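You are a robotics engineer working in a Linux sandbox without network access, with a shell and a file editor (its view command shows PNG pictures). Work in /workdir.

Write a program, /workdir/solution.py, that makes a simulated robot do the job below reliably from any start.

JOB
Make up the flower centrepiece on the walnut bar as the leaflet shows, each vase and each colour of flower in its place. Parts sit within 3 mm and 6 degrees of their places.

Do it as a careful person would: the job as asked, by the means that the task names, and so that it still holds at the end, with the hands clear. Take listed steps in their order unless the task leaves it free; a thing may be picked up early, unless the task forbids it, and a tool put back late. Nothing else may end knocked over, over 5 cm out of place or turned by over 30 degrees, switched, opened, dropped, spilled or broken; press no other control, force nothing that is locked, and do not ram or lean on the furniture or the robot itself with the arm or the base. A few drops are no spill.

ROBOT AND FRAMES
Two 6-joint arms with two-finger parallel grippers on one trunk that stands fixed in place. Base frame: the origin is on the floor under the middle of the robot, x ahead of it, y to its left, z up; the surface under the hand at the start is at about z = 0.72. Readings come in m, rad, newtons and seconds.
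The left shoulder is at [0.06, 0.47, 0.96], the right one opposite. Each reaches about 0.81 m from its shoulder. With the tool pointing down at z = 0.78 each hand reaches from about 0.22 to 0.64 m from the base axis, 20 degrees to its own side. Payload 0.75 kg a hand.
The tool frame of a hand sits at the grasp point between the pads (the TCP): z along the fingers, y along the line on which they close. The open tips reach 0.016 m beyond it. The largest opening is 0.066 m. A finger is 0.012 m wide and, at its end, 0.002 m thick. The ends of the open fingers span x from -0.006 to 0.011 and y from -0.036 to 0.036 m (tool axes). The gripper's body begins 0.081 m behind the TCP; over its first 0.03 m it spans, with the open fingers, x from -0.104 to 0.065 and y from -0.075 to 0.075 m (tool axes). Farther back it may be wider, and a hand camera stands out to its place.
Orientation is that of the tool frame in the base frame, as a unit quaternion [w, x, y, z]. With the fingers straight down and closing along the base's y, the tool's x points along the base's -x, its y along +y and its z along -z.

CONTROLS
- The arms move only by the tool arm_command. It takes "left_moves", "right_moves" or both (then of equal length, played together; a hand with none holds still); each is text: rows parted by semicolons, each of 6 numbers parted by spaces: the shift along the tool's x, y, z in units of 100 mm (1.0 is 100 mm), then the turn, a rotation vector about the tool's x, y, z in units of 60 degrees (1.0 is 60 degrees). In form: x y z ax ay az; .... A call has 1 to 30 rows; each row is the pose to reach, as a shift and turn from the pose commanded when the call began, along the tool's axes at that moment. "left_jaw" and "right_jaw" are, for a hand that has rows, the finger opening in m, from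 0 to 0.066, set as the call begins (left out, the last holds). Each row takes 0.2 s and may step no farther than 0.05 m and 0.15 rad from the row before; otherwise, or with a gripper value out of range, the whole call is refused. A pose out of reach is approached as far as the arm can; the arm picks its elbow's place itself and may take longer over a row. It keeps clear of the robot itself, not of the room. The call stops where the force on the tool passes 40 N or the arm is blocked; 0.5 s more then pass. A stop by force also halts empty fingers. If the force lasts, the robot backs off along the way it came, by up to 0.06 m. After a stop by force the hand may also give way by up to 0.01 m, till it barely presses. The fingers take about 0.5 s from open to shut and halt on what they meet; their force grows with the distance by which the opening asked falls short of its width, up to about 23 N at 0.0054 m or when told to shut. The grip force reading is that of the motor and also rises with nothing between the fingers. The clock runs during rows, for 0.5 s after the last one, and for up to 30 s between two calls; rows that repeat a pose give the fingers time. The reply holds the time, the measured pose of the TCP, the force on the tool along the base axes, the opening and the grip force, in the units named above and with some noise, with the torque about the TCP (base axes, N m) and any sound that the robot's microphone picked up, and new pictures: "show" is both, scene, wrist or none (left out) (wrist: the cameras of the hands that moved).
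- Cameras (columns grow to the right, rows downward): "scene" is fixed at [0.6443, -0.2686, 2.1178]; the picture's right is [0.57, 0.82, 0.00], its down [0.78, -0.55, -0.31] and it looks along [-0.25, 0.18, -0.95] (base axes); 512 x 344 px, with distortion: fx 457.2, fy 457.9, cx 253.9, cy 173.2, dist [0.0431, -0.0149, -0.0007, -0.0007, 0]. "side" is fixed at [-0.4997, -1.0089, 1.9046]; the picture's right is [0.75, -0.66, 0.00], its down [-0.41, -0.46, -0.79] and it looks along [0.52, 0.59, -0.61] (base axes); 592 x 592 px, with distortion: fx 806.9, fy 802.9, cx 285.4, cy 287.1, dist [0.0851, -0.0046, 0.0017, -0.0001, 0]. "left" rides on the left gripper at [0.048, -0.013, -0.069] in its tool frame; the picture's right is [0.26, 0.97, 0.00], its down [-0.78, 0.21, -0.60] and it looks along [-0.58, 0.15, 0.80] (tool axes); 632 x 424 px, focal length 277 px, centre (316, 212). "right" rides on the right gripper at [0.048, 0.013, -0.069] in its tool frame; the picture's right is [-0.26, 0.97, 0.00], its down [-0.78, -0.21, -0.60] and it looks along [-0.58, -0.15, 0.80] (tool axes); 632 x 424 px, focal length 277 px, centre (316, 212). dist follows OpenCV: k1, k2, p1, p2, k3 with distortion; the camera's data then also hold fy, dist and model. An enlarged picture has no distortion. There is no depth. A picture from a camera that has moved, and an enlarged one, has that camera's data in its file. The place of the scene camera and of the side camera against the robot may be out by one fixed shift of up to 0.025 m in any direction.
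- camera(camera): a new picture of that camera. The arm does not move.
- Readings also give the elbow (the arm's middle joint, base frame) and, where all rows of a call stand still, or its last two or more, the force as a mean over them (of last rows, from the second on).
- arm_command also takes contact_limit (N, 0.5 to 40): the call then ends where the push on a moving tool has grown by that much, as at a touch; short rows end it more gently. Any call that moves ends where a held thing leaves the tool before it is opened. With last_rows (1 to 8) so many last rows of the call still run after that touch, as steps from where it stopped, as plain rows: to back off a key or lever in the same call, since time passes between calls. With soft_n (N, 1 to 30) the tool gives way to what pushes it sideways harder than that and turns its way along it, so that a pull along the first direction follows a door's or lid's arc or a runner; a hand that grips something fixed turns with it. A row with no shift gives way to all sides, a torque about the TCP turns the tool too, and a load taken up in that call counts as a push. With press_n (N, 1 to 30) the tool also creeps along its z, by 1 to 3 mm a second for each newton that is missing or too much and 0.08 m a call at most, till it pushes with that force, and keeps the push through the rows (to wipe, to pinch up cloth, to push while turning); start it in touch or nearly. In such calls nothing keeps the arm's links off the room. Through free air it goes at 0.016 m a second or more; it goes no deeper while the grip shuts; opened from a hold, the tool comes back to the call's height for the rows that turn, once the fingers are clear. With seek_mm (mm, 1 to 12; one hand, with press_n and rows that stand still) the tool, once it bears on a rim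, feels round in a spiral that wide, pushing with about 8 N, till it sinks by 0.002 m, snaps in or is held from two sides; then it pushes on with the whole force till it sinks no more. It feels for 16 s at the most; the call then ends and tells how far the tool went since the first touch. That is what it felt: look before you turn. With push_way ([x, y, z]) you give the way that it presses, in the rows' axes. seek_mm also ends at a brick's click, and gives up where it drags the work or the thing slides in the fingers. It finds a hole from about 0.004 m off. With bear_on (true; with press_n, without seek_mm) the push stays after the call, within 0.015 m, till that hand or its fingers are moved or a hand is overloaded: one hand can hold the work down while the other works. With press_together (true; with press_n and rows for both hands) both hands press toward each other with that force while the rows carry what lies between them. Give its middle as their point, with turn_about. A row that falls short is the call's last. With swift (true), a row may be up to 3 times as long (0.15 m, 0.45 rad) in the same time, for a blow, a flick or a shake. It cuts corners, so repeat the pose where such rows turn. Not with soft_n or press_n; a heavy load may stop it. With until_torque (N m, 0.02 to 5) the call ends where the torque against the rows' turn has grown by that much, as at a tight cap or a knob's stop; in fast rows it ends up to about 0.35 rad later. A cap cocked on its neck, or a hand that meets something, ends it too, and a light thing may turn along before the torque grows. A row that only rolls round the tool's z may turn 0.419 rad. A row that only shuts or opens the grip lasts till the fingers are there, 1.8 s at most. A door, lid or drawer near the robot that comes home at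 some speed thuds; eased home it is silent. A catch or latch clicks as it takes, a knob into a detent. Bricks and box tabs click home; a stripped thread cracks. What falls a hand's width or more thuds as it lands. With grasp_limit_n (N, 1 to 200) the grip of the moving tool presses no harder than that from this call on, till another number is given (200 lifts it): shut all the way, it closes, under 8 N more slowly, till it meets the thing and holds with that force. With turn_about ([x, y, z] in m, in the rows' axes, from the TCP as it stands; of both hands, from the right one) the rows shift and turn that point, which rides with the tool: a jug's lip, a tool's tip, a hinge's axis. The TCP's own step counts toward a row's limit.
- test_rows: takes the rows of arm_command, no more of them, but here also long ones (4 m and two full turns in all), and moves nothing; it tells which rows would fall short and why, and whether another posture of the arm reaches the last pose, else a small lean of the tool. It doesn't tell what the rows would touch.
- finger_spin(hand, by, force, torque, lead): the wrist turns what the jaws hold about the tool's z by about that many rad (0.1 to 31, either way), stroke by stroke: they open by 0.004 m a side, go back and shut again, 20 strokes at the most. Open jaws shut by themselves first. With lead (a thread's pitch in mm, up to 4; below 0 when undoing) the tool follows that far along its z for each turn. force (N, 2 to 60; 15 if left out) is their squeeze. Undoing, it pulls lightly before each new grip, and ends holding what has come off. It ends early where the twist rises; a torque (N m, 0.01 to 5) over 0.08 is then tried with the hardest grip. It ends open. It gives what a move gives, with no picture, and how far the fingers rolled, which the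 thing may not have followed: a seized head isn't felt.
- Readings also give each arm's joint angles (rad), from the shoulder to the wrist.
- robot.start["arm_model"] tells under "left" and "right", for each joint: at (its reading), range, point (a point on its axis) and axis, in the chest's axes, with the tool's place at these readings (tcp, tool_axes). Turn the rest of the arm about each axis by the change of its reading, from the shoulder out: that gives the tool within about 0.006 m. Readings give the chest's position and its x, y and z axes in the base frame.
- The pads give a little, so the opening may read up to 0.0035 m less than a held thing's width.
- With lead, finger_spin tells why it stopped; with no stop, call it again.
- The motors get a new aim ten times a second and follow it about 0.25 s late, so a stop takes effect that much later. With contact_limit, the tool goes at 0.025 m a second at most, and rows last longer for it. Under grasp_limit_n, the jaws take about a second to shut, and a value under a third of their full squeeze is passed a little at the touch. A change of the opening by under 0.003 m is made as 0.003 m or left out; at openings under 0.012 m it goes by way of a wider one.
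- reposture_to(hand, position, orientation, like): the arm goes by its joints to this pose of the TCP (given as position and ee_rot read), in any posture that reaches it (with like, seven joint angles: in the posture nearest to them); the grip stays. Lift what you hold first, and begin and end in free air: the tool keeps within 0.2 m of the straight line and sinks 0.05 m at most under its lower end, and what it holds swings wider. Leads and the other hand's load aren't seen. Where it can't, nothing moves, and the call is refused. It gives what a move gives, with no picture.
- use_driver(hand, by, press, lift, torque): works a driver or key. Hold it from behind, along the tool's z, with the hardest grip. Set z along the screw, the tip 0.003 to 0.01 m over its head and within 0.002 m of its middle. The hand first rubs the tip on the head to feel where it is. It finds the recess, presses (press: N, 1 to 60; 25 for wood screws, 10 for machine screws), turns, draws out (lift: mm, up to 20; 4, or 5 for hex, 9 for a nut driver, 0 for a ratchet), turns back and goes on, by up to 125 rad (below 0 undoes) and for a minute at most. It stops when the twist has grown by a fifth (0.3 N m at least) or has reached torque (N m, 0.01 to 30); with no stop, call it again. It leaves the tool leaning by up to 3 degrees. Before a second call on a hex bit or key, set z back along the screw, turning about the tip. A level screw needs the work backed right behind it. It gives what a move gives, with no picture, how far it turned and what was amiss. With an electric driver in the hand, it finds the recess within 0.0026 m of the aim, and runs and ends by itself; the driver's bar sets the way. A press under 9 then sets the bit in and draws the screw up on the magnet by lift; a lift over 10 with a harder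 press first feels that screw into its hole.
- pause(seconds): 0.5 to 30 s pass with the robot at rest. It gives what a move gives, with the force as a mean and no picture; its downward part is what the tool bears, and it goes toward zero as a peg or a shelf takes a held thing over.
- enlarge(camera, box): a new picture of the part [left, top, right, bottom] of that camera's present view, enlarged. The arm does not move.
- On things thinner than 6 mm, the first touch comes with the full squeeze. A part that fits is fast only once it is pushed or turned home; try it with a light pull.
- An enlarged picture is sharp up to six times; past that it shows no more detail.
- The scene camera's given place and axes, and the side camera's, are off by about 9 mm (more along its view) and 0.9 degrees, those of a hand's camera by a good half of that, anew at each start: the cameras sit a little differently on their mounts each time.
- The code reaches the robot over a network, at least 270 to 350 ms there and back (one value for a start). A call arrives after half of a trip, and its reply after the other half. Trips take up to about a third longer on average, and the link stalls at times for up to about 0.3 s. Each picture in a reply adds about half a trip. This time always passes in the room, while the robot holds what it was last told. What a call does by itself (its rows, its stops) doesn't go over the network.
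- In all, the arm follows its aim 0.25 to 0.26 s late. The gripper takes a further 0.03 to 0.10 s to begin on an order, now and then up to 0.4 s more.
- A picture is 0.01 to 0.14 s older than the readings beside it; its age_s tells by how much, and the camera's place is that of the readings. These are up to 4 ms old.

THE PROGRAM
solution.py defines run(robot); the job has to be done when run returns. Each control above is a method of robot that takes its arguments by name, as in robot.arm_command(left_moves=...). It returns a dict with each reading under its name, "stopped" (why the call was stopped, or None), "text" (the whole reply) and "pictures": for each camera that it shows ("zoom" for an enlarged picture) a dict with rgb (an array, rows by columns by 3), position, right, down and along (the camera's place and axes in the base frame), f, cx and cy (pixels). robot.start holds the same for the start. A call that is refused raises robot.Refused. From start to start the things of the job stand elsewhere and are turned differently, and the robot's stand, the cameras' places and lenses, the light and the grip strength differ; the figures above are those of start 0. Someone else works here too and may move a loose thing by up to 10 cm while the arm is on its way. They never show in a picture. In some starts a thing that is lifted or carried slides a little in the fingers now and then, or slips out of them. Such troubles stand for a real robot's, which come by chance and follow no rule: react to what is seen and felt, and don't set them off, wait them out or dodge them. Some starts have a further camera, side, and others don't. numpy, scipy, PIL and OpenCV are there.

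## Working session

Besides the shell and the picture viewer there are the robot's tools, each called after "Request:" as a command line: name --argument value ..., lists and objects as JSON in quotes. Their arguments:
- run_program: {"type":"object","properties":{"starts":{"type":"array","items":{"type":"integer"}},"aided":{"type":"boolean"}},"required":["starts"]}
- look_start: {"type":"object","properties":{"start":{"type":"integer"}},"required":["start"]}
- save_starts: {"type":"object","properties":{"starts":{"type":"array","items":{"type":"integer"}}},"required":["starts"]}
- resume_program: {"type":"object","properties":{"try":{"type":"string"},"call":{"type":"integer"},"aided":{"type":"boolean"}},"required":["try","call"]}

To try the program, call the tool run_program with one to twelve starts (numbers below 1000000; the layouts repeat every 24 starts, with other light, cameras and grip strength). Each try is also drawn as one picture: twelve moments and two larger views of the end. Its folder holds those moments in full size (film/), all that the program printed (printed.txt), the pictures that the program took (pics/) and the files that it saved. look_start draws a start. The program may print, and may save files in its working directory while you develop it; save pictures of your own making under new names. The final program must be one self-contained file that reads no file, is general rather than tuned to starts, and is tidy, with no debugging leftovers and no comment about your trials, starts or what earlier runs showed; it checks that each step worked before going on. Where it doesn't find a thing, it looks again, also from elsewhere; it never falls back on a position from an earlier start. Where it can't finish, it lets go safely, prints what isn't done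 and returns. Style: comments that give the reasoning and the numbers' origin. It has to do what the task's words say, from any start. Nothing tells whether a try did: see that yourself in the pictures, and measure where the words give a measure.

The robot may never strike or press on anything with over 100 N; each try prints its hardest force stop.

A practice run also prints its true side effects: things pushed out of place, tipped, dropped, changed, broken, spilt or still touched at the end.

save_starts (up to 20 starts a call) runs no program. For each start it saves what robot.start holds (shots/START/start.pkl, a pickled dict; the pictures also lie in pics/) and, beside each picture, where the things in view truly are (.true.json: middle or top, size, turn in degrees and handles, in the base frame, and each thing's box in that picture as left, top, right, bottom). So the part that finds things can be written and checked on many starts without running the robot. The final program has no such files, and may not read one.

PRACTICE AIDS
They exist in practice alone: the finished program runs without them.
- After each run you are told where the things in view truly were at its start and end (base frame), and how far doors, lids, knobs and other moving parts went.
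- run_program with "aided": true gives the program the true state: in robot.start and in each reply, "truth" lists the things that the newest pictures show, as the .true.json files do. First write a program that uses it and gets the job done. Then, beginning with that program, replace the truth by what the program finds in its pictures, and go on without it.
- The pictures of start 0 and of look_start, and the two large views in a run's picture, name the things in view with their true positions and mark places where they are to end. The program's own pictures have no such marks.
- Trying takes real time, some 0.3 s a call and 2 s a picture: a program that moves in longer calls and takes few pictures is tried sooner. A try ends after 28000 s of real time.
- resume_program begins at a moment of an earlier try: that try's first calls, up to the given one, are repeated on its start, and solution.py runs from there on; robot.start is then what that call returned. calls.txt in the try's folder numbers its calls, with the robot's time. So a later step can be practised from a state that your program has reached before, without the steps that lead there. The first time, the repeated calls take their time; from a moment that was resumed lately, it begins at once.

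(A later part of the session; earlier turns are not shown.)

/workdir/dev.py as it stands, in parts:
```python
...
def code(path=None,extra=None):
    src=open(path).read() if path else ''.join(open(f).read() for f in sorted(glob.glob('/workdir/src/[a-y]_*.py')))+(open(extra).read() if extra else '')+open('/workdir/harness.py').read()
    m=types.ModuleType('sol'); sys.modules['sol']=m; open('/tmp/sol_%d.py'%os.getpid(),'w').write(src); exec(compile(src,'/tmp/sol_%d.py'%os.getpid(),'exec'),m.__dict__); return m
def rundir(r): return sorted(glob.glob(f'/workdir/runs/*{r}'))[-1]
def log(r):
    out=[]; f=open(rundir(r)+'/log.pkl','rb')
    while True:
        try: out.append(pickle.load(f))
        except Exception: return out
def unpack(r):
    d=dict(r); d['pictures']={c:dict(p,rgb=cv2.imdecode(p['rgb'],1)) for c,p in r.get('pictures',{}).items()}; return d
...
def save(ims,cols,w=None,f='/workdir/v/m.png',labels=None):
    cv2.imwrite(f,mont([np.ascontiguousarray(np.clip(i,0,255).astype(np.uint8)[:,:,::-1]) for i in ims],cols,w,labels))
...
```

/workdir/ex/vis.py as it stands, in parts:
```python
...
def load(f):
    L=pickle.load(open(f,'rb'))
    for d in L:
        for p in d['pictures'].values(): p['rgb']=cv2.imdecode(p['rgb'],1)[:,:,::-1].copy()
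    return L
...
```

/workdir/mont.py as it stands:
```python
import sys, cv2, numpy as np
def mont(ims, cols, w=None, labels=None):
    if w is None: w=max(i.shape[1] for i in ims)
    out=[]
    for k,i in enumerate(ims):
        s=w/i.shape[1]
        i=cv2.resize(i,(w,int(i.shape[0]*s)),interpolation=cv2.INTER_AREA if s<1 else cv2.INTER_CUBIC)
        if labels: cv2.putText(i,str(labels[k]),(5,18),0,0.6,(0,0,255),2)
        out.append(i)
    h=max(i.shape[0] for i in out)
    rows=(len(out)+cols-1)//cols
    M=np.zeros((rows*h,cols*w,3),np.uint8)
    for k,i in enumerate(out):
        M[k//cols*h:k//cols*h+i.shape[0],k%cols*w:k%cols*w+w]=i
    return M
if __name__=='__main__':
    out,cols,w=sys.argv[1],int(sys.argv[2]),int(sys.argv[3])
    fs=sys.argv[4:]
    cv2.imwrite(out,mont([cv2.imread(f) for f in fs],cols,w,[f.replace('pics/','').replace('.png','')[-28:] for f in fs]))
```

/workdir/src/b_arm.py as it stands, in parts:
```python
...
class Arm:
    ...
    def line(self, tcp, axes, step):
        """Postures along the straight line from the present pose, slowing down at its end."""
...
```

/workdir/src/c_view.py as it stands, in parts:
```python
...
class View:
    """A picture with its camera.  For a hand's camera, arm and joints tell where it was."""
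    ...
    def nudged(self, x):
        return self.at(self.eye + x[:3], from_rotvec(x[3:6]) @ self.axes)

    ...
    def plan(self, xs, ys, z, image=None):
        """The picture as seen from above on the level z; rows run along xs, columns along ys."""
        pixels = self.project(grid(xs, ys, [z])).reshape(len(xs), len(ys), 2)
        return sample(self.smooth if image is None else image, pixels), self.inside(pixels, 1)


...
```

```bash
cd /workdir && cat src/k_job.py harness.py dev.py; ls ex runs; cat ex/sum.py ex/ms.py ex/dry.py ex/txt.py
```

```text
# ------------------------------------------------------------------------------------- the job

# The leaflet's steps: the kind of part, its colour, and the sockets that it goes to.
STEPS = [("tall", None, (1, 3, 5)), ("short", None, (0, 2, 4, 6)), ("cup", None, (7, 8, 9)),
         ("tealight", None, (7, 8, 9)), ("flower", "red", (3, 1, 5)), ("flower", "yellow", (0, 6)),
         ("flower", "white", (2, 4))]
Option = collections.namedtuple("Option", "merit grasp heading lean")


class Job(Worker):
    def prepare(self):
        for arm in self.arms:
            arm.settle_at(arm.parked())
        bar = spot_bar(self.camera.look())
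        if bar is None:
            raise Setback("the bar is not to be seen")
        self.bar = calibrate(self.arms, bar)
        self.camera.calibrate(self.bar)
        self.survey()
        # The table's edges are not known, but it surely lies between the things that stand on it.
        corners = [self.bar.top + self.bar.axes @ (BAR_HALF * [x, y, 0]) for x in (-1, 1) for y in (-1, 1)]
        feet = [part.foot + part.radius * out for part in self.parts for out in ring(8)]
        self.table = cv2.convexHull(np.array(corners + feet, np.float32)[:, :2].copy())

    def survey(self):
        """Look at the table from above with both arms out of the way."""
        self.park(*self.arms)
        placed = [part for part in self.parts if part.place is not None]
        loose = [part.top for part in self.parts if part.place is None]
        for points in [loose + [self.bar.top]] * bool(loose) + [None]:
            view = self.camera.overview(self.bar, points)
            self.block = spot_block(view, self.bar) or self.block
            self.leaflet = self.leaflet or spot_leaflet(view, self.bar)
            self.parts = placed + spot_parts(view, self.bar, self.block, placed)
            if len(self.parts) == 20:
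                break
        note("survey", points is None, collections.Counter(p.colour or p.kind for p in self.parts if p.place is None))  #DBG
        self.view = view  #DBG

    def options(self, part, grasps, leaving, *without):
        """The ways of taking a part, or of leaving it there, the best first."""
        solids = self.things(part, *without)
        lean = 0.0
        if leaving and part.place is not None:
            lean, depth = LEAN[part.kind], LOWERED[part.kind]
            part = part.at(part.foot + (part.sunk - depth) * UP, UP)
            part.sunk = depth
        found = []
        for grasp in grasps:
            # Leaning inward needs less reach, but the part drops in less surely.
            for sign, worth in ((1, 1.0), (-1, 0.6))[:1 + bool(lean)]:
                merit, heading = grasp.best_heading(part, grasp.release if leaving else grasp.opening, solids, sign * lean)
                if merit > 0:
                    found.append(Option(worth * merit * (1 - 0.1 * grasp.pitch), grasp, heading, sign * lean))
                if merit > 0.6:
                    break
        return sorted(found, key=lambda option: -option.merit)

    def pair_up(self, parts, leavings):
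        """The best part to take with a grasp that also suits one of the ways of leaving it."""
        best = (0, None, None, None)
        for leaving in leavings:
            for part in parts:
                if leaving.merit > best[0] + 0.03:
                    for taking in self.options(part, [leaving.grasp], False):
                        merit = min(leaving.merit, taking.merit + 0.1)
                        if merit > best[0]:
                            best = (merit, part, taking, leaving)
        return best

    def free_spots(self, part):
        """Places on the table that both arms reach, the roomiest and nearest first."""
        spots = grid(*workplace(self.bar, 0.01), [TABLE])
        spots = spots[[cv2.pointPolygonTest(self.table, tuple(spot[:2]), True) > 0.004 for spot in spots]]
        room = nearest(self.things(part), spots + 0.008 * UP) - part.radius
        far = np.max([norm((spots - arm.shoulder)[:, :2]) for arm in self.arms], 0)
        merit = np.where(room > 0.012, np.minimum(room, 0.045) - 0.3 * far, -np.inf)
        while merit.max() > -np.inf:
            spot = spots[merit.argmax()]
            yield Part(part.kind, spot)
            merit[norm(spots - spot) < 0.025] = -np.inf

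    def by_table(self, parts, leavings):
        """A first leg to a place on the table from where one of the leavings can be reached."""
        best = (0, None, None, None, None)
        every = [grasp for arm in self.arms for grasp in grasps_for(arm, parts[0].kind)]
        for spot in itertools.islice(self.free_spots(parts[0]), 8):
            second = self.pair_up([spot], leavings)[0]
            if second > best[0]:
                first = self.pair_up(parts, self.options(spot, every, True))
                if min(first[0], second) > best[0]:
                    best = (min(first[0], second),) + first[1:] + (spot,)
            if best[0] > 0.8 * min(leavings[0].merit, 0.8):
                break
        return best

    def meeting(self, giving, taking):
        """Where between the arms, and with which heading of the giver, a flower is best passed."""
        best = (0, None, None)
        for spot in grid([0.36, 0.44, 0.29], [0], [0.80, 0.86]):
            flower = Part("flower", spot)
            if nearest(self.things(giving.arm.held), part_points(flower)).min() > 0.025:
                merit, heading = giving.best_heading(flower, giving.release, self.things(giving.arm.held))
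                if merit > best[0]:
                    giver = arm_solids(giving.arm, giving.arm.solve(*giving.pose(spot, heading)), giving.release)
                    merit = min(merit, taking.best_heading(flower, taking.opening, self.things() + giver)[0])
                    best = max(best, (merit, spot, heading), key=lambda m: m[0])
            if best[0] > 0.6:
                break
        return best

    def by_hand(self, parts, leavings):
        """A first grasp on a flower, from which the other hand can take it for one of the leavings."""
        takings = sorted(((option, part) for part in parts for arm in self.arms
                          for option in self.options(part, grasps_for(arm, "flower"), False)), key=lambda t: -t[0].merit)
        pairs = [(min(leaving.merit, taking.merit + 0.1), part, taking, leaving) for taking, part in takings
                 for leaving in leavings if taking.grasp.arm is not leaving.grasp.arm
                 and abs(taking.grasp.height - leaving.grasp.height) > 0.025]
        best = (0, None, None, None, None, None)
        for merit, part, taking, leaving in sorted(pairs, key=lambda p: -p[0])[:12]:
            if merit > best[0] + 0.05:
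                met, spot, heading = self.meeting(taking.grasp, leaving.grasp)
                if min(merit, met + 0.1) > best[0] and met > 0:
                    best = (min(merit, met + 0.1), part, taking, leaving, spot, heading)
        return best

    def advance(self, kind, colour, index):
        """Bring one part to its place, or to where the other arm can take it."""
        goal = self.seat(kind, index)
        parts = [part for part in self.parts if (part.kind, part.colour, part.place) == (kind, colour, None)]
        if not parts:
            raise Setback("no %s is to be seen" % kind)
        leavings = self.options(goal, [grasp for arm in self.arms for grasp in grasps_for(arm, kind)], True)
        if not leavings:
            raise Setback("neither hand has a way to socket %d" % index)
        direct = self.pair_up(parts, leavings)
        relay = (0,)
        if direct[0] < 0.6 * leavings[0].merit:
            relay = (self.by_hand if kind == "flower" else self.by_table)(parts, leavings)
        plan = direct if direct[0] >= 0.7 * relay[0] else relay
        merit, part, taking, leaving = plan[:4]
        note("=== plan", kind, colour, index, "best", leavings[0].merit, "direct", direct[0], "relay", relay[0])  #DBG
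        if merit == 0:
            raise Setback("no way to bring a %s to socket %d" % (kind, index))
        self.take(part, taking.grasp, taking.heading)
        if plan is relay and kind != "flower":
            self.stand_down(leaving.grasp.arm, plan[4], leaving.heading)
            return
        if plan is relay:
            self.hand_over(taking.grasp.arm, *plan[4:], leaving.grasp)
        self.insert(leaving.grasp.arm, goal, leaving.heading, leaving.lean)

    def to_do(self):
        done = [(part.kind, part.place) for part in self.parts]
        return [(kind, colour, index) for kind, colour, places in STEPS for index in places if (kind, index) not in done]

    def recover(self):
        for arm in self.arms:
            if arm.held:
                raise RuntimeError("held")


def run(robot):
    job = Job(robot)
    job.prepare()
    dump(job)  #DBG
    setbacks = 0
    while job.to_do() and setbacks < 5:
        try:
            job.advance(*job.to_do()[0])
        except Setback as setback:
            note("SETBACK", setback)  #DBG
            print(setback)
            setbacks += 1
            job.recover()
        job.survey()
    print("left", len(job.to_do()))


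# ---- development harness (not part of the final program) ----
import pickle as _pk, time as _tm, traceback as _tb
np.set_printoptions(precision=4, suppress=True, linewidth=200)
_S = {'n': 0, 'f': None, 't': 0}
def note(*a):
    s = '[%d %.0fs] ' % (_S['n'], _S['t']) + ' '.join(('%.4f' % x if isinstance(x, float) else str(x)) for x in a)
    if _S['f']: _S['f'].write(s + '\n'); _S['f'].flush()
    else: print(s)
def _pack(r):
    d = dict(r); d['pictures'] = {c: dict(p, rgb=cv2.imencode('.png', np.asarray(p['rgb']), [cv2.IMWRITE_PNG_COMPRESSION, 1])[1]) for c, p in (r.get('pictures') or {}).items()}
    return d
class _Logged:
    def __init__(s, robot):
        s.r = robot; s.start = robot.start; s.Refused = robot.Refused; s.f = open('log.pkl', 'wb'); _pk.dump(('start', {}, _pack(s.start)), s.f)
    def __getattr__(s, name):
        def call(**k):
            _S['n'] += 1
            try: r = getattr(s.r, name)(**k)
            except s.Refused as e:
                _pk.dump((name, k, {'refused': str(e)}), s.f); s.f.flush(); note('REFUSED', name, e); raise
            _S['t'] = r.get('time', _S['t']); _pk.dump((name, k, _pack(r)), s.f); s.f.flush(); return r
        return call
_run = run
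def run(robot):
    _S['f'] = open('notes.txt', 'w'); t0 = _tm.time()
    try: _run(_Logged(robot))
    except Exception:
        note(_tb.format_exc()); print('CRASH', _tb.format_exc()[-300:])
    note('END real %.0f s cpu %.0f s' % (_tm.time() - t0, _tm.process_time()))
def dump(job):
    v = job.view; d = dict(v.__dict__, smooth=None, rgb=np.clip(v.rgb, 0, 255).astype(np.uint8))
    _pk.dump((d, job.bar.place, [a.calibration for a in job.arms], job.camera.correction), open('ov.pkl', 'wb'))
"""offline helpers: S=code() current sources; log(run); replay(run, upto)"""
import glob,pickle,cv2,numpy as np,types,sys,os
from mont import mont
def code(path=None,extra=None):
    src=open(path).read() if path else ''.join(open(f).read() for f in sorted(glob.glob('/workdir/src/[a-y]_*.py')))+(open(extra).read() if extra else '')+open('/workdir/harness.py').read()
    m=types.ModuleType('sol'); sys.modules['sol']=m; open('/tmp/sol_%d.py'%os.getpid(),'w').write(src); exec(compile(src,'/tmp/sol_%d.py'%os.getpid(),'exec'),m.__dict__); return m
def rundir(r): return sorted(glob.glob(f'/workdir/runs/*{r}'))[-1]
def log(r):
    out=[]; f=open(rundir(r)+'/log.pkl','rb')
    while True:
        try: out.append(pickle.load(f))
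        except Exception: return out
def unpack(r):
    d=dict(r); d['pictures']={c:dict(p,rgb=cv2.imdecode(p['rgb'],1)) for c,p in r.get('pictures',{}).items()}; return d
class Halt(BaseException): pass
class Replay:
    class Refused(Exception): pass
    def __init__(s,L,S,upto=10**9): s.L=L; s.i=0; s.start=unpack(L[0][2]); s.upto=upto; s.S=S
    def __getattr__(s,name):
        def call(**k):
            if s.i>=s.upto or s.i+1>=len(s.L): raise Halt()
            s.i+=1; n,a,r=s.L[s.i]; s.S._S['n']=s.i
            if n!=name: print('DIVERGED at',s.i,n,name); raise Halt()
            if 'refused' in r: raise s.Refused(r['refused'])
            return unpack(r)
        return call
def save(ims,cols,w=None,f='/workdir/v/m.png',labels=None):
    cv2.imwrite(f,mont([np.ascontiguousarray(np.clip(i,0,255).astype(np.uint8)[:,:,::-1]) for i in ims],cols,w,labels))
def draw(sight,x,im=None,k=1):
    view,thing=sight.model(x); im=cv2.resize(view.rgb,None,fx=k,fy=k,interpolation=cv2.INTER_CUBIC) if im is None else im
    px=view.project(thing.outline(view.eye).points); good=np.zeros(len(px),bool); good[np.where(sight.used)[0][abs(sight.misses(x))<1]]=True
    for p,g in zip(px[sight.shown],good[sight.shown]): cv2.circle(im,tuple(np.round((p+.5)*k-.5).astype(int)),1,(0,255,0) if g else (255,0,255),-1)
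    return im
ex:
a1.py
a2.py
a3.py
a4.py
a5.py
a6.py
base.py
common.py
d2.py
dry.py
e1.py
e2.py
e3.py
f1.py
ms.py
p1.py
p2.py
p3.py
r1.py
r2.py
s1.py
s2.py
sum.py
t1.py
t2.py
t3.py
t4.py
t5.py
t6.py
t7.py
txt.py
vis.py

runs:
003_start9
004_start9
005_start33
006_start23
006_start8
007_start8
008_start1
008_start22
008_start7
008_start9
009_start1
009_start22
009_start7
010_start16
010_start2
010_start3
010_start5
011_start0
011_start1
011_start10
011_start17
011_start4
011_start6
012_start20
012_start8
013_start11
013_start12
013_start13
013_start19
014_start14
014_start15
015_start11
015_start12
015_start13
015_start19
016_start18
016_start21
017_start0
017_start1
017_start2
017_start22
017_start7
017_start8
import sys,glob,re
for d in sorted(glob.glob('/workdir/runs/%s*'%sys.argv[1])):
    o=[]; t=open(d+'/notes.txt').read().splitlines()
    for l in t:
        m=re.match(r'\[(\d+) (\d+)s\] (.*)',l)
        if not m: continue
        n,x=m[1],m[3]; w=x.split()
        if w[0]=='inserted': o.append('%s%s'%(w[1][:2],w[2])+('x%d@%s'%(int(w[3])+1,n) if w[3]!='0' else ''))
        elif w[0]=='stood': o.append('>')
        elif w[0]=='hand': o.append('H')
        elif w[0]=='SETBACK': o.append('{%s@%s}'%(x[8:70],n))
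        elif w[0]=='Traceback': o.append('CRASH '+t[-3][:80])
        elif w[0]=='END' and w[1]!='real':
            v=[float(f) for f in re.findall(r'-?\d+\.\d*',x)]
            if max(abs(v[0]),abs(v[1]),abs(v[2]))>1.5+2*(w[1]=='flower') or max(abs(v[3]),abs(v[4]))>2.5 or v[5]<.6: o.append('(%s)'%' '.join('%g'%round(f,1) for f in v))
        elif w[0]=='END': o.append('| %ss sim, %s real'%(m[2],w[2]))
    print(d.split('_')[-1],' '.join(o))
"""ms.py run call.. : overlays of measure() at these calls, replayed with the run's own code"""
import sys; sys.path.insert(0,'/workdir')
import dev,numpy as np,os,cv2
r=sys.argv[1]; C=list(map(int,sys.argv[2:]))
S=dev.code(path=dev.rundir(r)+'/solution.py'); L=dev.log(r); R=dev.Replay(L,S,max(C))
os.chdir('/tmp'); S._S['f']=open('/tmp/n.txt','w'); ims=[]; labels=[]
m0=S.Workplace.measure
def m(s,part,views,*a,**k):
    try: return m0(s,part,views,*a,**k)
    finally:
        if R.i in C:
            sights,x=s.last
            for i in range(len(views)):
                im=None
                for sg in sights[i::len(views)]: im=dev.draw(sg,x,im,2)
                ims.append(im); labels.append(R.i)
S.Workplace.measure=m
try: S._run(R)
except (dev.Halt,RuntimeError): pass
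dev.save(ims,int(os.environ.get('C',2)),int(os.environ.get('W',780)),labels=labels)
"""planner + travel dry run on saved overviews (no robot)"""
import sys; sys.path.insert(0,'/workdir')
import dev,numpy as np,pickle,glob,cv2,time,os,traceback
S=dev.code(); V=int(os.environ.get('V',0)); N=[]
def note(*a):
    N.append(a)
    if V: print(*[round(x,3) if isinstance(x,float) else x for x in a])
S.note=note
class R: pass
def send(s,aims,jaw=None,**k):
    if jaw is not None: s.jaw=s.width=jaw
def follow(s,path,free=True,jaw=None):
    s.joints=path[-1]-s.calibration[:6]; S.rows+=len(path); send(s,0,jaw)
S.Arm.follow=follow; S.Arm.send=send; S.Arm.look=lambda *a:None
S.Job.locate=S.Job.check_grip=lambda *a:None
def fits(arm): arm.width=arm.grasp.thickness; return True
S.Job.fits=staticmethod(fits); S.Job.measure=lambda s,p,*a,**k:(p,1.)
def layout(n):
    fs=[f for f in sorted(glob.glob('/workdir/runs/*/ov.pkl')) if int(f.split('start')[1].split('/')[0])%24==n]
    if not fs: return None
    d,b,cal,_=pickle.load(open(fs[-1],'rb')); v=S.View.__new__(S.View); v.__dict__=d; v.smooth=cv2.GaussianBlur(v.rgb.astype(np.float32),(0,0),.7)
    r=R(); r.start=dev.log(fs[-1].split('/')[-2])[0][2]; J=S.Job(r)
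    for a,c in zip(J.arms,cal): a.calibration=c; a.joints=a.parked()-c[:6]; a.settle_at=lambda q:None
    J.camera.look=lambda:None; J.camera.calibrate=lambda b:None; J.camera.overview=lambda *a:v
    S.spot_bar=lambda *a:S.Bar(*b); S.calibrate=lambda a,b:b
    J.prepare(); return J
if __name__=='__main__':
  for n in map(int,sys.argv[1:]):
    S.rows=0; J=layout(n); t=time.time(); out=[]
    if J is None: continue
    while J.to_do():
        step=J.to_do()[0]; N.clear()
        try: J.advance(*step); J.park(*J.arms)
        except S.Setback as e:
            out.append('\n   %s%d FAIL(%s)'%(step[0][:2],step[2],e))
            for a in J.arms: a.held=None; a.joints=a.parked()-a.calibration[:6]
            p=[p for p in J.parts if (p.kind,p.colour,p.place)==(step[0],step[1],None)]
            if not p: break
            p=max(p,key=lambda p:p.foot[2]); p.place=step[2]; p.axis=S.UP; J.set_bar(J.bar); continue
        pl=[a for a in N if a[0]=='=== plan'][0]; ins=[a for a in N if a[0]=='insert']; worst=min(a[3] for a in N if a[0]=='way')
        out.append('%s%d:%s%d%s'%(step[0][:2],step[2],ins[0][3][0].upper() if ins else '>',10*max(pl[7],.7*pl[9]),('-' if ins and ins[0][4]<0 else '')+('%d'%(J.arms[ins[0][3]=='right'].grasp.height*1e3) if ins and step[0]=='flower' else '').join('()').strip('(').replace(')','') .rjust(0).join(['_','']).rstrip('_')+('h' if any(a[0]=='hand over' for a in N) else '')+('!' if worst<-.003 else '')))
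        if len(out)>45: break
    print(n,J.bar.place.round(2),'%ds %d rows'%(time.time()-t,S.rows),' '.join(out),flush=True)
import sys; sys.path.insert(0,'/workdir')
import dev,glob,re
for d in sorted(glob.glob('/workdir/runs/%s*'%sys.argv[1])):
    L=dev.log(d.split('/')[-1]); o=[]
    for i,(n,k,r) in enumerate(L):
        if n in('arm_command','reposture_to','pause') and 'text' in r:
            x=[l for l in r['text'].splitlines() if not re.match(r'(time|left joints|right joints|left_|right_|chest|It is|picture|Pict)',l) and l.strip()]
            if x: o.append((i,' '.join(x)[:int(sys.argv[2]) if len(sys.argv)>2 else 200]))
    print(d.split('_')[-1],len(o)); [print('  ',*a) for a in o[:8]]
```

```bash
cd /workdir && python3 ex/sum.py 017; ls runs/017_start7 runs/017_start7/film; tail -60 runs/017_start7/notes.txt | cut -c1-200
```

```text
start0 ta1 ta3 > ta5 sh0 sh2 > sh4 > sh6 cu7 (2.7 -0.5 -1 -3.3 -0.5 0.7) {the right arm stopped: stopped in row 4 (right hand): the held@462} CRASH RuntimeError: held | 1097s sim, 618 real
start1 ta1 > ta3 > ta5 sh0 {neither hand has a way to socket 2@279} {neither hand has a way to socket 2@283} {neither hand has a way to socket 2@287} {neither hand has a way to socket 2@291} {neither hand has a way to socket 2@295} | 636s sim, 389 real
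start2 ta1 ta3x2@136 > {the tall would not go in@400} CRASH RuntimeError: held | 710s sim, 466 real
start22 {neither hand has a way to socket 1@53} {neither hand has a way to socket 1@58} {neither hand has a way to socket 1@63} {neither hand has a way to socket 1@68} {neither hand has a way to socket 1@73} | 118s sim, 82 real
start7 ta1 ta3 > ta5 sh0 sh2 > sh4 > sh6 cu7 (1.1 -0.1 -0.4 -3.1 -0.8 0.7) cu8 (2.6 -0.5 -1 -3.9 -0 0.6) cu9 (2.3 -0.4 -0.6 -3 0.4 0.7) te7x2@652 {the tealight would not go in@773} CRASH RuntimeError: held | 1605s sim, 944 real
start8 ta1 ta3 > ta5x4@250 sh0 sh2x2@346 sh4 > {the fingers did not close on the short@453} {the short would not go in@687} CRASH RuntimeError: held | 1295s sim, 804 real
runs/017_start7:
calls.txt
film
film.png
log.pkl
notes.txt
ov.pkl
pics
printed.txt
solution.py

runs/017_start7/film:
00_0s.png
01_85s.png
02_134s.png
03_267s.png
04_485s.png
05_592s.png
06_739s.png
07_861s.png
08_1028s.png
09_1304s.png
10_1410s.png
11_1605s.png
[673 1444s] watch right 0.2053 0.1700 [27.5698 20.    ]
[679 1457s] measure tealight [[24, 42], [15, 39], [40, 47], [39, 43]] [ -0.5   0.8   0.7 -20.9  18.6   0.7   1.4  -0.8]
[679 1457s] measure tealight [[40, 45], [23, 38], [39, 45], [39, 44]] [  0.4   0.5   0.9 -16.  -25.3   0.3   1.9  -0.6]
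[679 1457s] insert tealight 8 left 0.0700 [-0.71  1.06  0.87 -0.37  0.54  0.51]
[683 1464s] measure tealight [[34, 43], [22, 36], [36, 41], [39, 45]] [ 0.2 -0.3  0.4 -5.   4.  -0.  -0.2 -0.1]
[686 1468s] home [-1.8 -0.1  6.5] [ 3.8 -0.4]
[687 1472s] slid [ 4.4 -1.8 -0.5] [ 3.2 -0.5]
[692 1478s] measure tealight [[37, 42], [22, 35], [39, 44], [35, 41]] [-0.1  0.2  0.  18.3  9.8  0.2  0.2  0.2]
[694 1481s] home [-2.2  0.   5.3] [4.  0.1]
[695 1485s] slid [ 4.6 -2.8 -0.6] [ 3.3 -0. ]
[700 1491s] measure tealight [[37, 44], [25, 35], [38, 42], [35, 41]] [ 0.   0.2 -0.1  2.8  2.4 -0.   0.1 -0. ]
[704 1496s] home [-2.   0.4  6.6] [3.9 0. ]
[705 1500s] slid [ 4.6 -1.9 -0.3] [3.1 0.3]
[710 1506s] measure tealight [[37, 43], [22, 34], [37, 42], [37, 42]] [-0.1 -0.2  0.   0.2  0.2  0.1  0.5  0.3]
[710 1506s] home [-1.7  0.4  6.5] [ 3.8 -0.1]
[711 1511s] slid [ 4.5 -2.3 -0.7] [ 3.3 -0.1]
[716 1516s] measure tealight [[38, 44], [27, 35], [38, 43], [36, 41]] [ 0.  -0.  -0.  -1.  -1.1 -0.   0.1  0.3]
[717 1518s] home [-2.8  0.5  5.6] [ 4.1 -0. ]
[718 1522s] slid [ 4.9 -2.3 -0.2] [3.1 0.4]
[723 1528s] measure tealight [[39, 44], [24, 35], [37, 41], [36, 43]] [ 0.4  0.2  0.2  4.3  1.7  0.3  0.3 -0.4]
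[735 1542s] home [-2.3  0.1  5.5] [5.2 0.1]
[736 1546s] slid [ 3.7 -3.6 -1. ] [4.8 0.3]
[741 1552s] measure tealight [[38, 44], [17, 34], [38, 41], [34, 38]] [ -0.4  -0.2  -0.  -11.3  -2.9  -0.2   0.   -0.2]
[745 1557s] home [-3.2  0.5  3.2] [ 3.8 -0.9]
[746 1561s] slid [ 3.9 -2.2 -1.2] [ 2.9 -1.2]
[751 1568s] measure tealight [[39, 44], [24, 35], [38, 43], [38, 44]] [ 0.3  0.2 -0.1 13.2  4.7  0.1 -0.  -0.2]
[757 1575s] home [-3.4 -0.3  5. ] [ 4.4 -0. ]
[758 1579s] slid [ 3.8 -2.7 -0.7] [ 3.5 -0.1]
[763 1585s] measure tealight [[37, 44], [24, 34], [39, 42], [37, 43]] [-0.1 -0.  -0.3  1.1  1.2 -0.  -0.1  0.3]
[763 1585s] home [-2.6  0.2  5.6] [ 3.9 -0.2]
[764 1590s] slid [ 4.2 -2.2 -0.8] [ 3.1 -0. ]
[769 1596s] measure tealight [[37, 44], [23, 34], [36, 40], [38, 43]] [ 0.2 -0.1  0.2 -3.4 -2.3  0.3  0.5 -0.1]
[771 1599s] home [-2.3  0.1  5.1] [ 3.8 -0.4]
[772 1603s] slid [ 4.7 -2.9 -0.8] [ 3.1 -0.3]
[773 1605s] SETBACK the tealight would not go in
[773 1605s] Traceback (most recent call last):
  File "solution.py", line 1691, in run
    job.advance(*job.to_do()[0])
    ~~~~~~~~~~~^^^^^^^^^^^^^^^^^
  File "solution.py", line 1672, in advance
    self.insert(leaving.grasp.arm, goal, leaving.heading, leaving.lean)
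    ~~~~~~~~~~~^^^^^^^^^^^^^^^^^^^^^^^^^^^^^^^^^^^^^^^^^^^^^^^^^^^^^^^^
  File "solution.py", line 1496, in insert
    raise Setback("the %s would not go in" % part.kind)
<run_path>.Setback: the tealight would not go in

During handling of the above exception, another exception occurred:

Traceback (most recent call last):
  File "solution.py", line 1726, in run
    try: _run(_Logged(robot))
         ~~~~^^^^^^^^^^^^^^^^
  File "solution.py", line 1696, in run
    job.recover()
    ~~~~~~~~~~~^^
  File "solution.py", line 1681, in recover
    raise RuntimeError("held")
RuntimeError: held

[773 1605s] END real 944 s cpu 128 s
```

```bash
cd /workdir && grep -n "cup" runs/017_start0/notes.txt | cut -c1-200 | head -40; time python3 ex/ms.py 017_start0 420 446
```

```text
29:[53 126s] survey True Counter({'short': 4, 'tall': 3, 'red': 3, 'tealight': 3, 'cup': 3, 'white': 2, 'yellow': 2})
56:[94 213s] survey True Counter({'short': 4, 'red': 3, 'tealight': 3, 'cup': 3, 'white': 2, 'tall': 2, 'yellow': 2})
83:[134 306s] survey False Counter({'short': 4, 'red': 3, 'tealight': 3, 'cup': 3, 'white': 2, 'yellow': 2, 'tall': 1})
101:[162 382s] survey False Counter({'short': 4, 'red': 3, 'tealight': 3, 'cup': 3, 'white': 2, 'yellow': 2, 'tall': 1})
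128:[199 467s] survey False Counter({'short': 4, 'red': 3, 'tealight': 3, 'cup': 3, 'white': 2, 'yellow': 2})
155:[238 552s] survey False Counter({'red': 3, 'short': 3, 'tealight': 3, 'cup': 3, 'white': 2, 'yellow': 2})
183:[277 651s] survey False Counter({'red': 3, 'tealight': 3, 'cup': 3, 'white': 2, 'short': 2, 'yellow': 2})
201:[303 717s] survey False Counter({'red': 3, 'tealight': 3, 'cup': 3, 'white': 2, 'short': 2, 'yellow': 2})
228:[342 815s] survey False Counter({'red': 3, 'tealight': 3, 'cup': 3, 'white': 2, 'yellow': 2, 'short': 1})
247:[370 888s] survey False Counter({'red': 3, 'tealight': 3, 'cup': 3, 'white': 2, 'yellow': 2, 'short': 1})
274:[416 988s] survey False Counter({'red': 3, 'tealight': 3, 'cup': 3, 'white': 2, 'yellow': 2})
275:[416 988s] === plan cup None 7 best 0.9721 direct 0.9721 relay 0
278:[418 1000s] measure cup [[109, 144]] [ 0.6 -2.  -1.1  0.  -0.1]
280:[418 1000s] take cup left [ 15. -64.] 0.0290 1.1000
282:[420 1004s] measure cup [[104, 144]] [ 0.1 -0.8 -0.6  0.1 -0. ]
288:[430 1028s] measure cup [[118, 131], [54, 65], [45, 47], [84, 88]] [  0.3   0.4   2.6 -16.1   7.6  -0.5   0.1   0.4]
289:[430 1028s] insert cup 7 left 0.0750 [-0.86  0.78  1.24  0.14  0.97 -0.53]
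290:[434 1034s] measure cup [[112, 130], [50, 63], [33, 35], [70, 74]] [ 0.   0.1 -0.6 12.8 -3.1 -0.  -0.  -0.9]
294:[441 1046s] measure cup [[84, 102], [41, 46], [30, 39], [56, 74]] [ -0.3  -0.1   0.    0.1 -15.1  -0.1   0.2  -0.7]
296:[441 1046s] inserted cup 7 0
297:[446 1054s] measure cup [[94, 107], [55, 102], [46, 47], [70, 73]] [  1.7  -0.7  -1.  -58.5  -8.3   0.   -0.3  -0.6]
298:[446 1054s] END cup 7 [ 2.7 -0.5 -1. ] [-3.3 -0.5] 0.7129
301:[451 1068s] survey False Counter({'red': 3, 'tealight': 3, 'white': 2, 'yellow': 2, 'cup': 2})
302:[451 1068s] === plan cup None 8 best 0.9402 direct 0.9402 relay 0
305:[453 1081s] measure cup [[112, 144]] [ 0.1 -1.8 -0.5 -0.4  0.5]
307:[453 1081s] take cup right [ 30. -53.] 0.0290 1.0219
309:[455 1085s] measure cup [[107, 144]] [ 0.8 -1.2 -0.4 -0.3  0.3]
DIVERGED at 265 pause arm_commandTraceback (most recent call last):
  File "/workdir/ex/ms.py", line 20, in <module>
    dev.save(ims,int(os.environ.get('C',2)),int(os.environ.get('W',780)),labels=labels)
    ~~~~~~~~^^^^^^^^^^^^^^^^^^^^^^^^^^^^^^^^^^^^^^^^^^^^^^^^^^^^^^^^^^^^^^^^^^^^^^^^^^^
  File "/workdir/dev.py", line 28, in save
    cv2.imwrite(f,mont([np.ascontiguousarray(np.clip(i,0,255).astype(np.uint8)[:,:,::-1]) for i in ims],cols,w,labels))
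                  ~~~~^^^^^^^^^^^^^^^^^^^^^^^^^^^^^^^^^^^^^^^^^^^^^^^^^^^^^^^^^^^^^^^^^^^^^^^^^^^^^^^^^^^^^^^^^^^^^^^^
  File "/workdir/mont.py", line 10, in mont
    h=max(i.shape[0] for i in out)
ValueError: max() iterable argument is empty

real	1m0.347s
user	1m9.526s
sys	0m1.345s
```

```bash
cd /workdir && sed -n 305,335p runs/017_start0/notes.txt | cut -c1-420; python3 - <<'E'
import dev
L=dev.log('017_start0')
for i in range(456,463):
    n,k,r=L[i]; print(i,n,{a:(b if not isinstance(b,str) else b[:230]) for a,b in k.items()}, r['right_position'], r['right_grip_width'], r['right_grasp_force'], r['right_force'])
E
```

```text
[453 1081s] measure cup [[112, 144]] [ 0.1 -1.8 -0.5 -0.4  0.5]
[453 1081s] locate [-0.9  0.2 -0.5] 0.7778
[453 1081s] take cup right [ 30. -53.] 0.0290 1.0219
[453 1081s] way right 0.7800 0.0255
[455 1085s] measure cup [[107, 144]] [ 0.8 -1.2 -0.4 -0.3  0.3]
[455 1085s] locate [-0.2 -0.2 -0.4] 0.7431
[461 1095s] shut [-1.   0.5 -0.9] 0.0455
[462 1097s] STOP right time: 1096.6
left_position: [0.2327, 0.4944, 1.1053]
left_ee_rot: [0.064, -0.003, 0.998, 0.025]
left_force: [0.6, -0.7, -0.5]
left_wrist_torque: [-0.02, 0.02, 0.0]
left_grip_width: 0.0534
left_grasp_force: 0.1
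left_joint angles: [-0.094, -0.682, 0.0, 2.007, -0.04, 1.684, -0.094]
left_elbow: [-0.082, 0.457, 1.2302]
right_position: [0.3349, -0.22, 0.7762]
right_ee_rot: [0.247, 0.426, 0.861, -0.131]
right_force: [1.4, 1.4, -1.6]
right_wrist_torque: [0.0, 0.01, -0.01]
right_grip_width: 0.0
right_grasp_force: 17.0
right_joint angles: [1.009, 0.571, 0.0, 1.901, -0.63, 1.004, 2.361]
right_elbow: [0.1731, -0.29, 1.18]
right joints allow a turn about the tool's z of: [0.698, -5.411]
chest position: [0.0001, 0.0001, 0.96]
chest axes: [[1.0, 0.0, 0.0], [0.0, 1.0, 0.0], [0.0, 0.0, 1.0]]
stopped in row 4 (right hand): the held thing left the tool; the commanded pose is now the measured one
[462 1097s] SETBACK the right arm stopped: stopped in row 4 (right hand): the held thing left the tool; the commanded pose is now the measured one
[462 1097s] Traceback (most recent call last):
  File "solution.py", line 1691, in run
456 arm_command {'right_moves': '-0.015986 0.004077 0.122430 0.026891 -0.002273 0.005041'} [0.3223, -0.2028, 0.7985] 0.06 0.1 [-1.2, -1.2, 1.5]
457 arm_command {'right_moves': '-0.027022 0.014172 -0.084051 -0.039365 0.017008 0.004882'} [0.3239, -0.1986, 0.8005] 0.06 0.0 [0.9, 1.7, -1.4]
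458 arm_command {'right_moves': '0.043613 -0.079486 0.112874 0.033819 -0.012368 -0.021276'} [0.3224, -0.2021, 0.7976] 0.06 0.1 [0.4, 0.8, -0.5]
459 arm_command {'right_moves': '-0.016573 0.021325 0.070364 -0.007651 0.000530 0.007519;-0.013779 0.022566 0.123925 -0.008084 0.000899 0.007121;-0.010963 0.023818 0.177476 -0.008517 0.001273 0.006735;-0.008125 0.025081 0.231017 -0.008950 0.001651 0.006361;-0.005'} [0.3361, -0.2193, 0.759] 0.06 0.0 [0.4, 1.1, 1.5]
460 arm_command {'right_moves': '-0.031478 0.033152 -0.108031 -0.016527 0.010165 0.005366'} [0.3364, -0.2187, 0.7612] 0.06 0.0 [2.1, 1.4, -2.0]
461 arm_command {'right_jaw': 0.0, 'right_moves': '0.000000 0.000000 0.000000 0.000000 0.000000 0.000000;0.000000 0.000000 0.000000 0.000000 0.000000 0.000000;0.000000 0.000000 0.000000 0.000000 0.000000 0.000000;0.000000 0.000000 0.000000 0.000000 0.000000 0.000000'} [0.3363, -0.219, 0.7616] 0.0455 22.9 [0.8, 1.6, -0.1]
462 arm_command {'right_moves': '-0.025619 -0.010754 -0.041716 0.002064 0.001272 -0.006011;-0.050429 -0.011168 -0.080480 0.002247 0.001084 -0.005836;-0.067793 -0.011449 -0.107615 0.002376 0.000951 -0.005710;-0.075233 -0.011568 -0.119244 0.002431 0.000894 -0.00565'} [0.3349, -0.22, 0.7762] 0.0 17.0 [1.4, 1.4, -1.6]
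```

View /workdir/runs/017_start7/film.png

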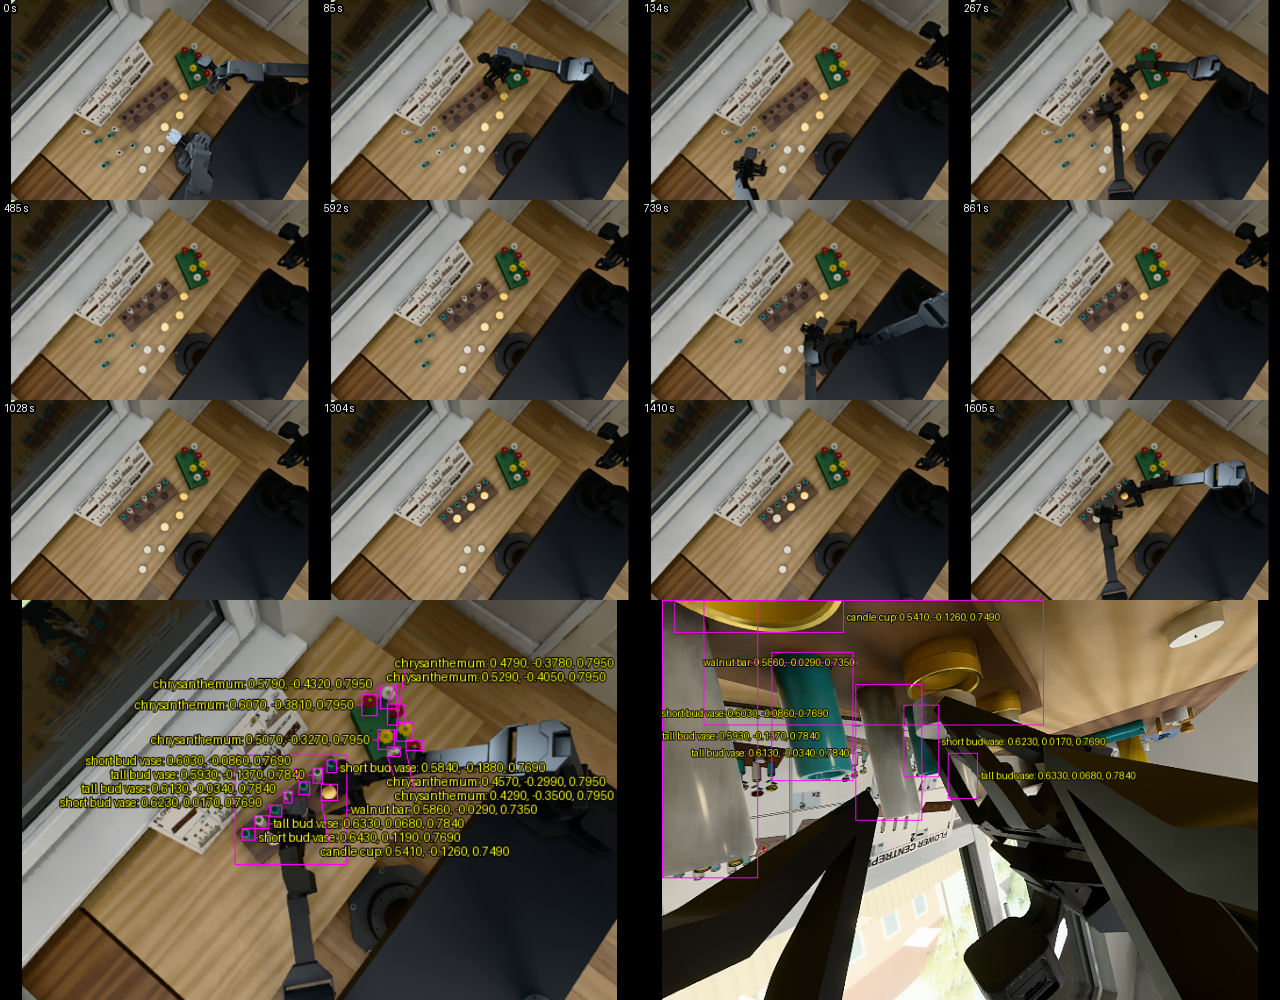

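```bash
cd /workdir && python3 ex/txt.py 017 330; python3 - <<'E'
import dev,numpy as np,pickle,cv2
S=dev.code()
for r in ['017_start2','017_start8']:
    L=dev.log(r)
    for i,(n,k,x) in enumerate(L):
        if 'out of reach' in x.get('text',''):
            side='left' if 'left_moves' in k else 'right'
            print(r,i,side,x[side+'_position'],x[side+'_joint angles'],x['stopped'],len(k[side+'_moves'].split(';')))
L=dev.log('017_start2'); d,b,cal,corr=pickle.load(open(dev.rundir('017_start2')+'/ov.pkl','rb'))
p=[dev.unpack(x)['pictures']['scene'] for n,k,x in L if n=='camera'][2]
v=S.View(p).nudged(corr)
xs=np.arange(-.3,.45,.002); ys=np.arange(-.8,.8,.002)
im,_=v.plan(xs,ys,.833); im=np.clip(im*2.5,0,255).astype(np.uint8)
for x in np.arange(-.2,.41,.1): cv2.line(im,(0,int((x+.3)/.002)),(20,int((x+.3)/.002)),(255,0,0)); cv2.putText(im,'%.1f'%x,(22,int((x+.3)/.002)),0,.4,(255,0,0))
for y in np.arange(-.7,.71,.1): cv2.line(im,(int((y+.8)/.002),0),(int((y+.8)/.002),15),(255,0,0)); cv2.putText(im,'%.1f'%y,(int((y+.8)/.002)-10,28),0,.4,(255,0,0))
ims=[im]
if 'side' in L[0][2]['pictures']: ims.append(dev.unpack(L[0][2])['pictures']['side']['rgb'])
else: ims.append(cv2.imread('start0/pics/000_side.png')[:,:,::-1])
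dev.save(ims,2,800)
E
```

```text
start0 1
   462 stopped in row 4 (right hand): the held thing left the tool; the commanded pose is now the measured one
start1 0
start2 1
   160 right hand out of reach, approached as far as the arm can: row 8 (row 8: the arm would meet the robot's body; short by 0.017 m and 0.0 rad)
start22 0
start7 0
start8 2
   139 right hand out of reach, approached as far as the arm can: row 13 (row 13: the arm would meet the robot's body; short by 0.005 m and 0.0 rad)
   416 right hand out of reach, approached as far as the arm can: row 10 (row 10: the arm would meet the robot's body; short by 0.023 m and 0.0 rad)
017_start2 160 right [0.1437, -0.058, 0.8523] [1.709, 0.394, 0.0, 2.0, -1.054, 0.932, 2.138] None 10
017_start8 139 right [0.1637, -0.0752, 0.8568] [1.7, 0.38, 0.0, 2.087, -1.203, 0.969, 2.232] None 15
017_start8 416 right [0.1613, -0.0857, 0.8578] [1.702, 0.351, 0.0, 2.115, -1.168, 0.96, 2.176] None 11
```

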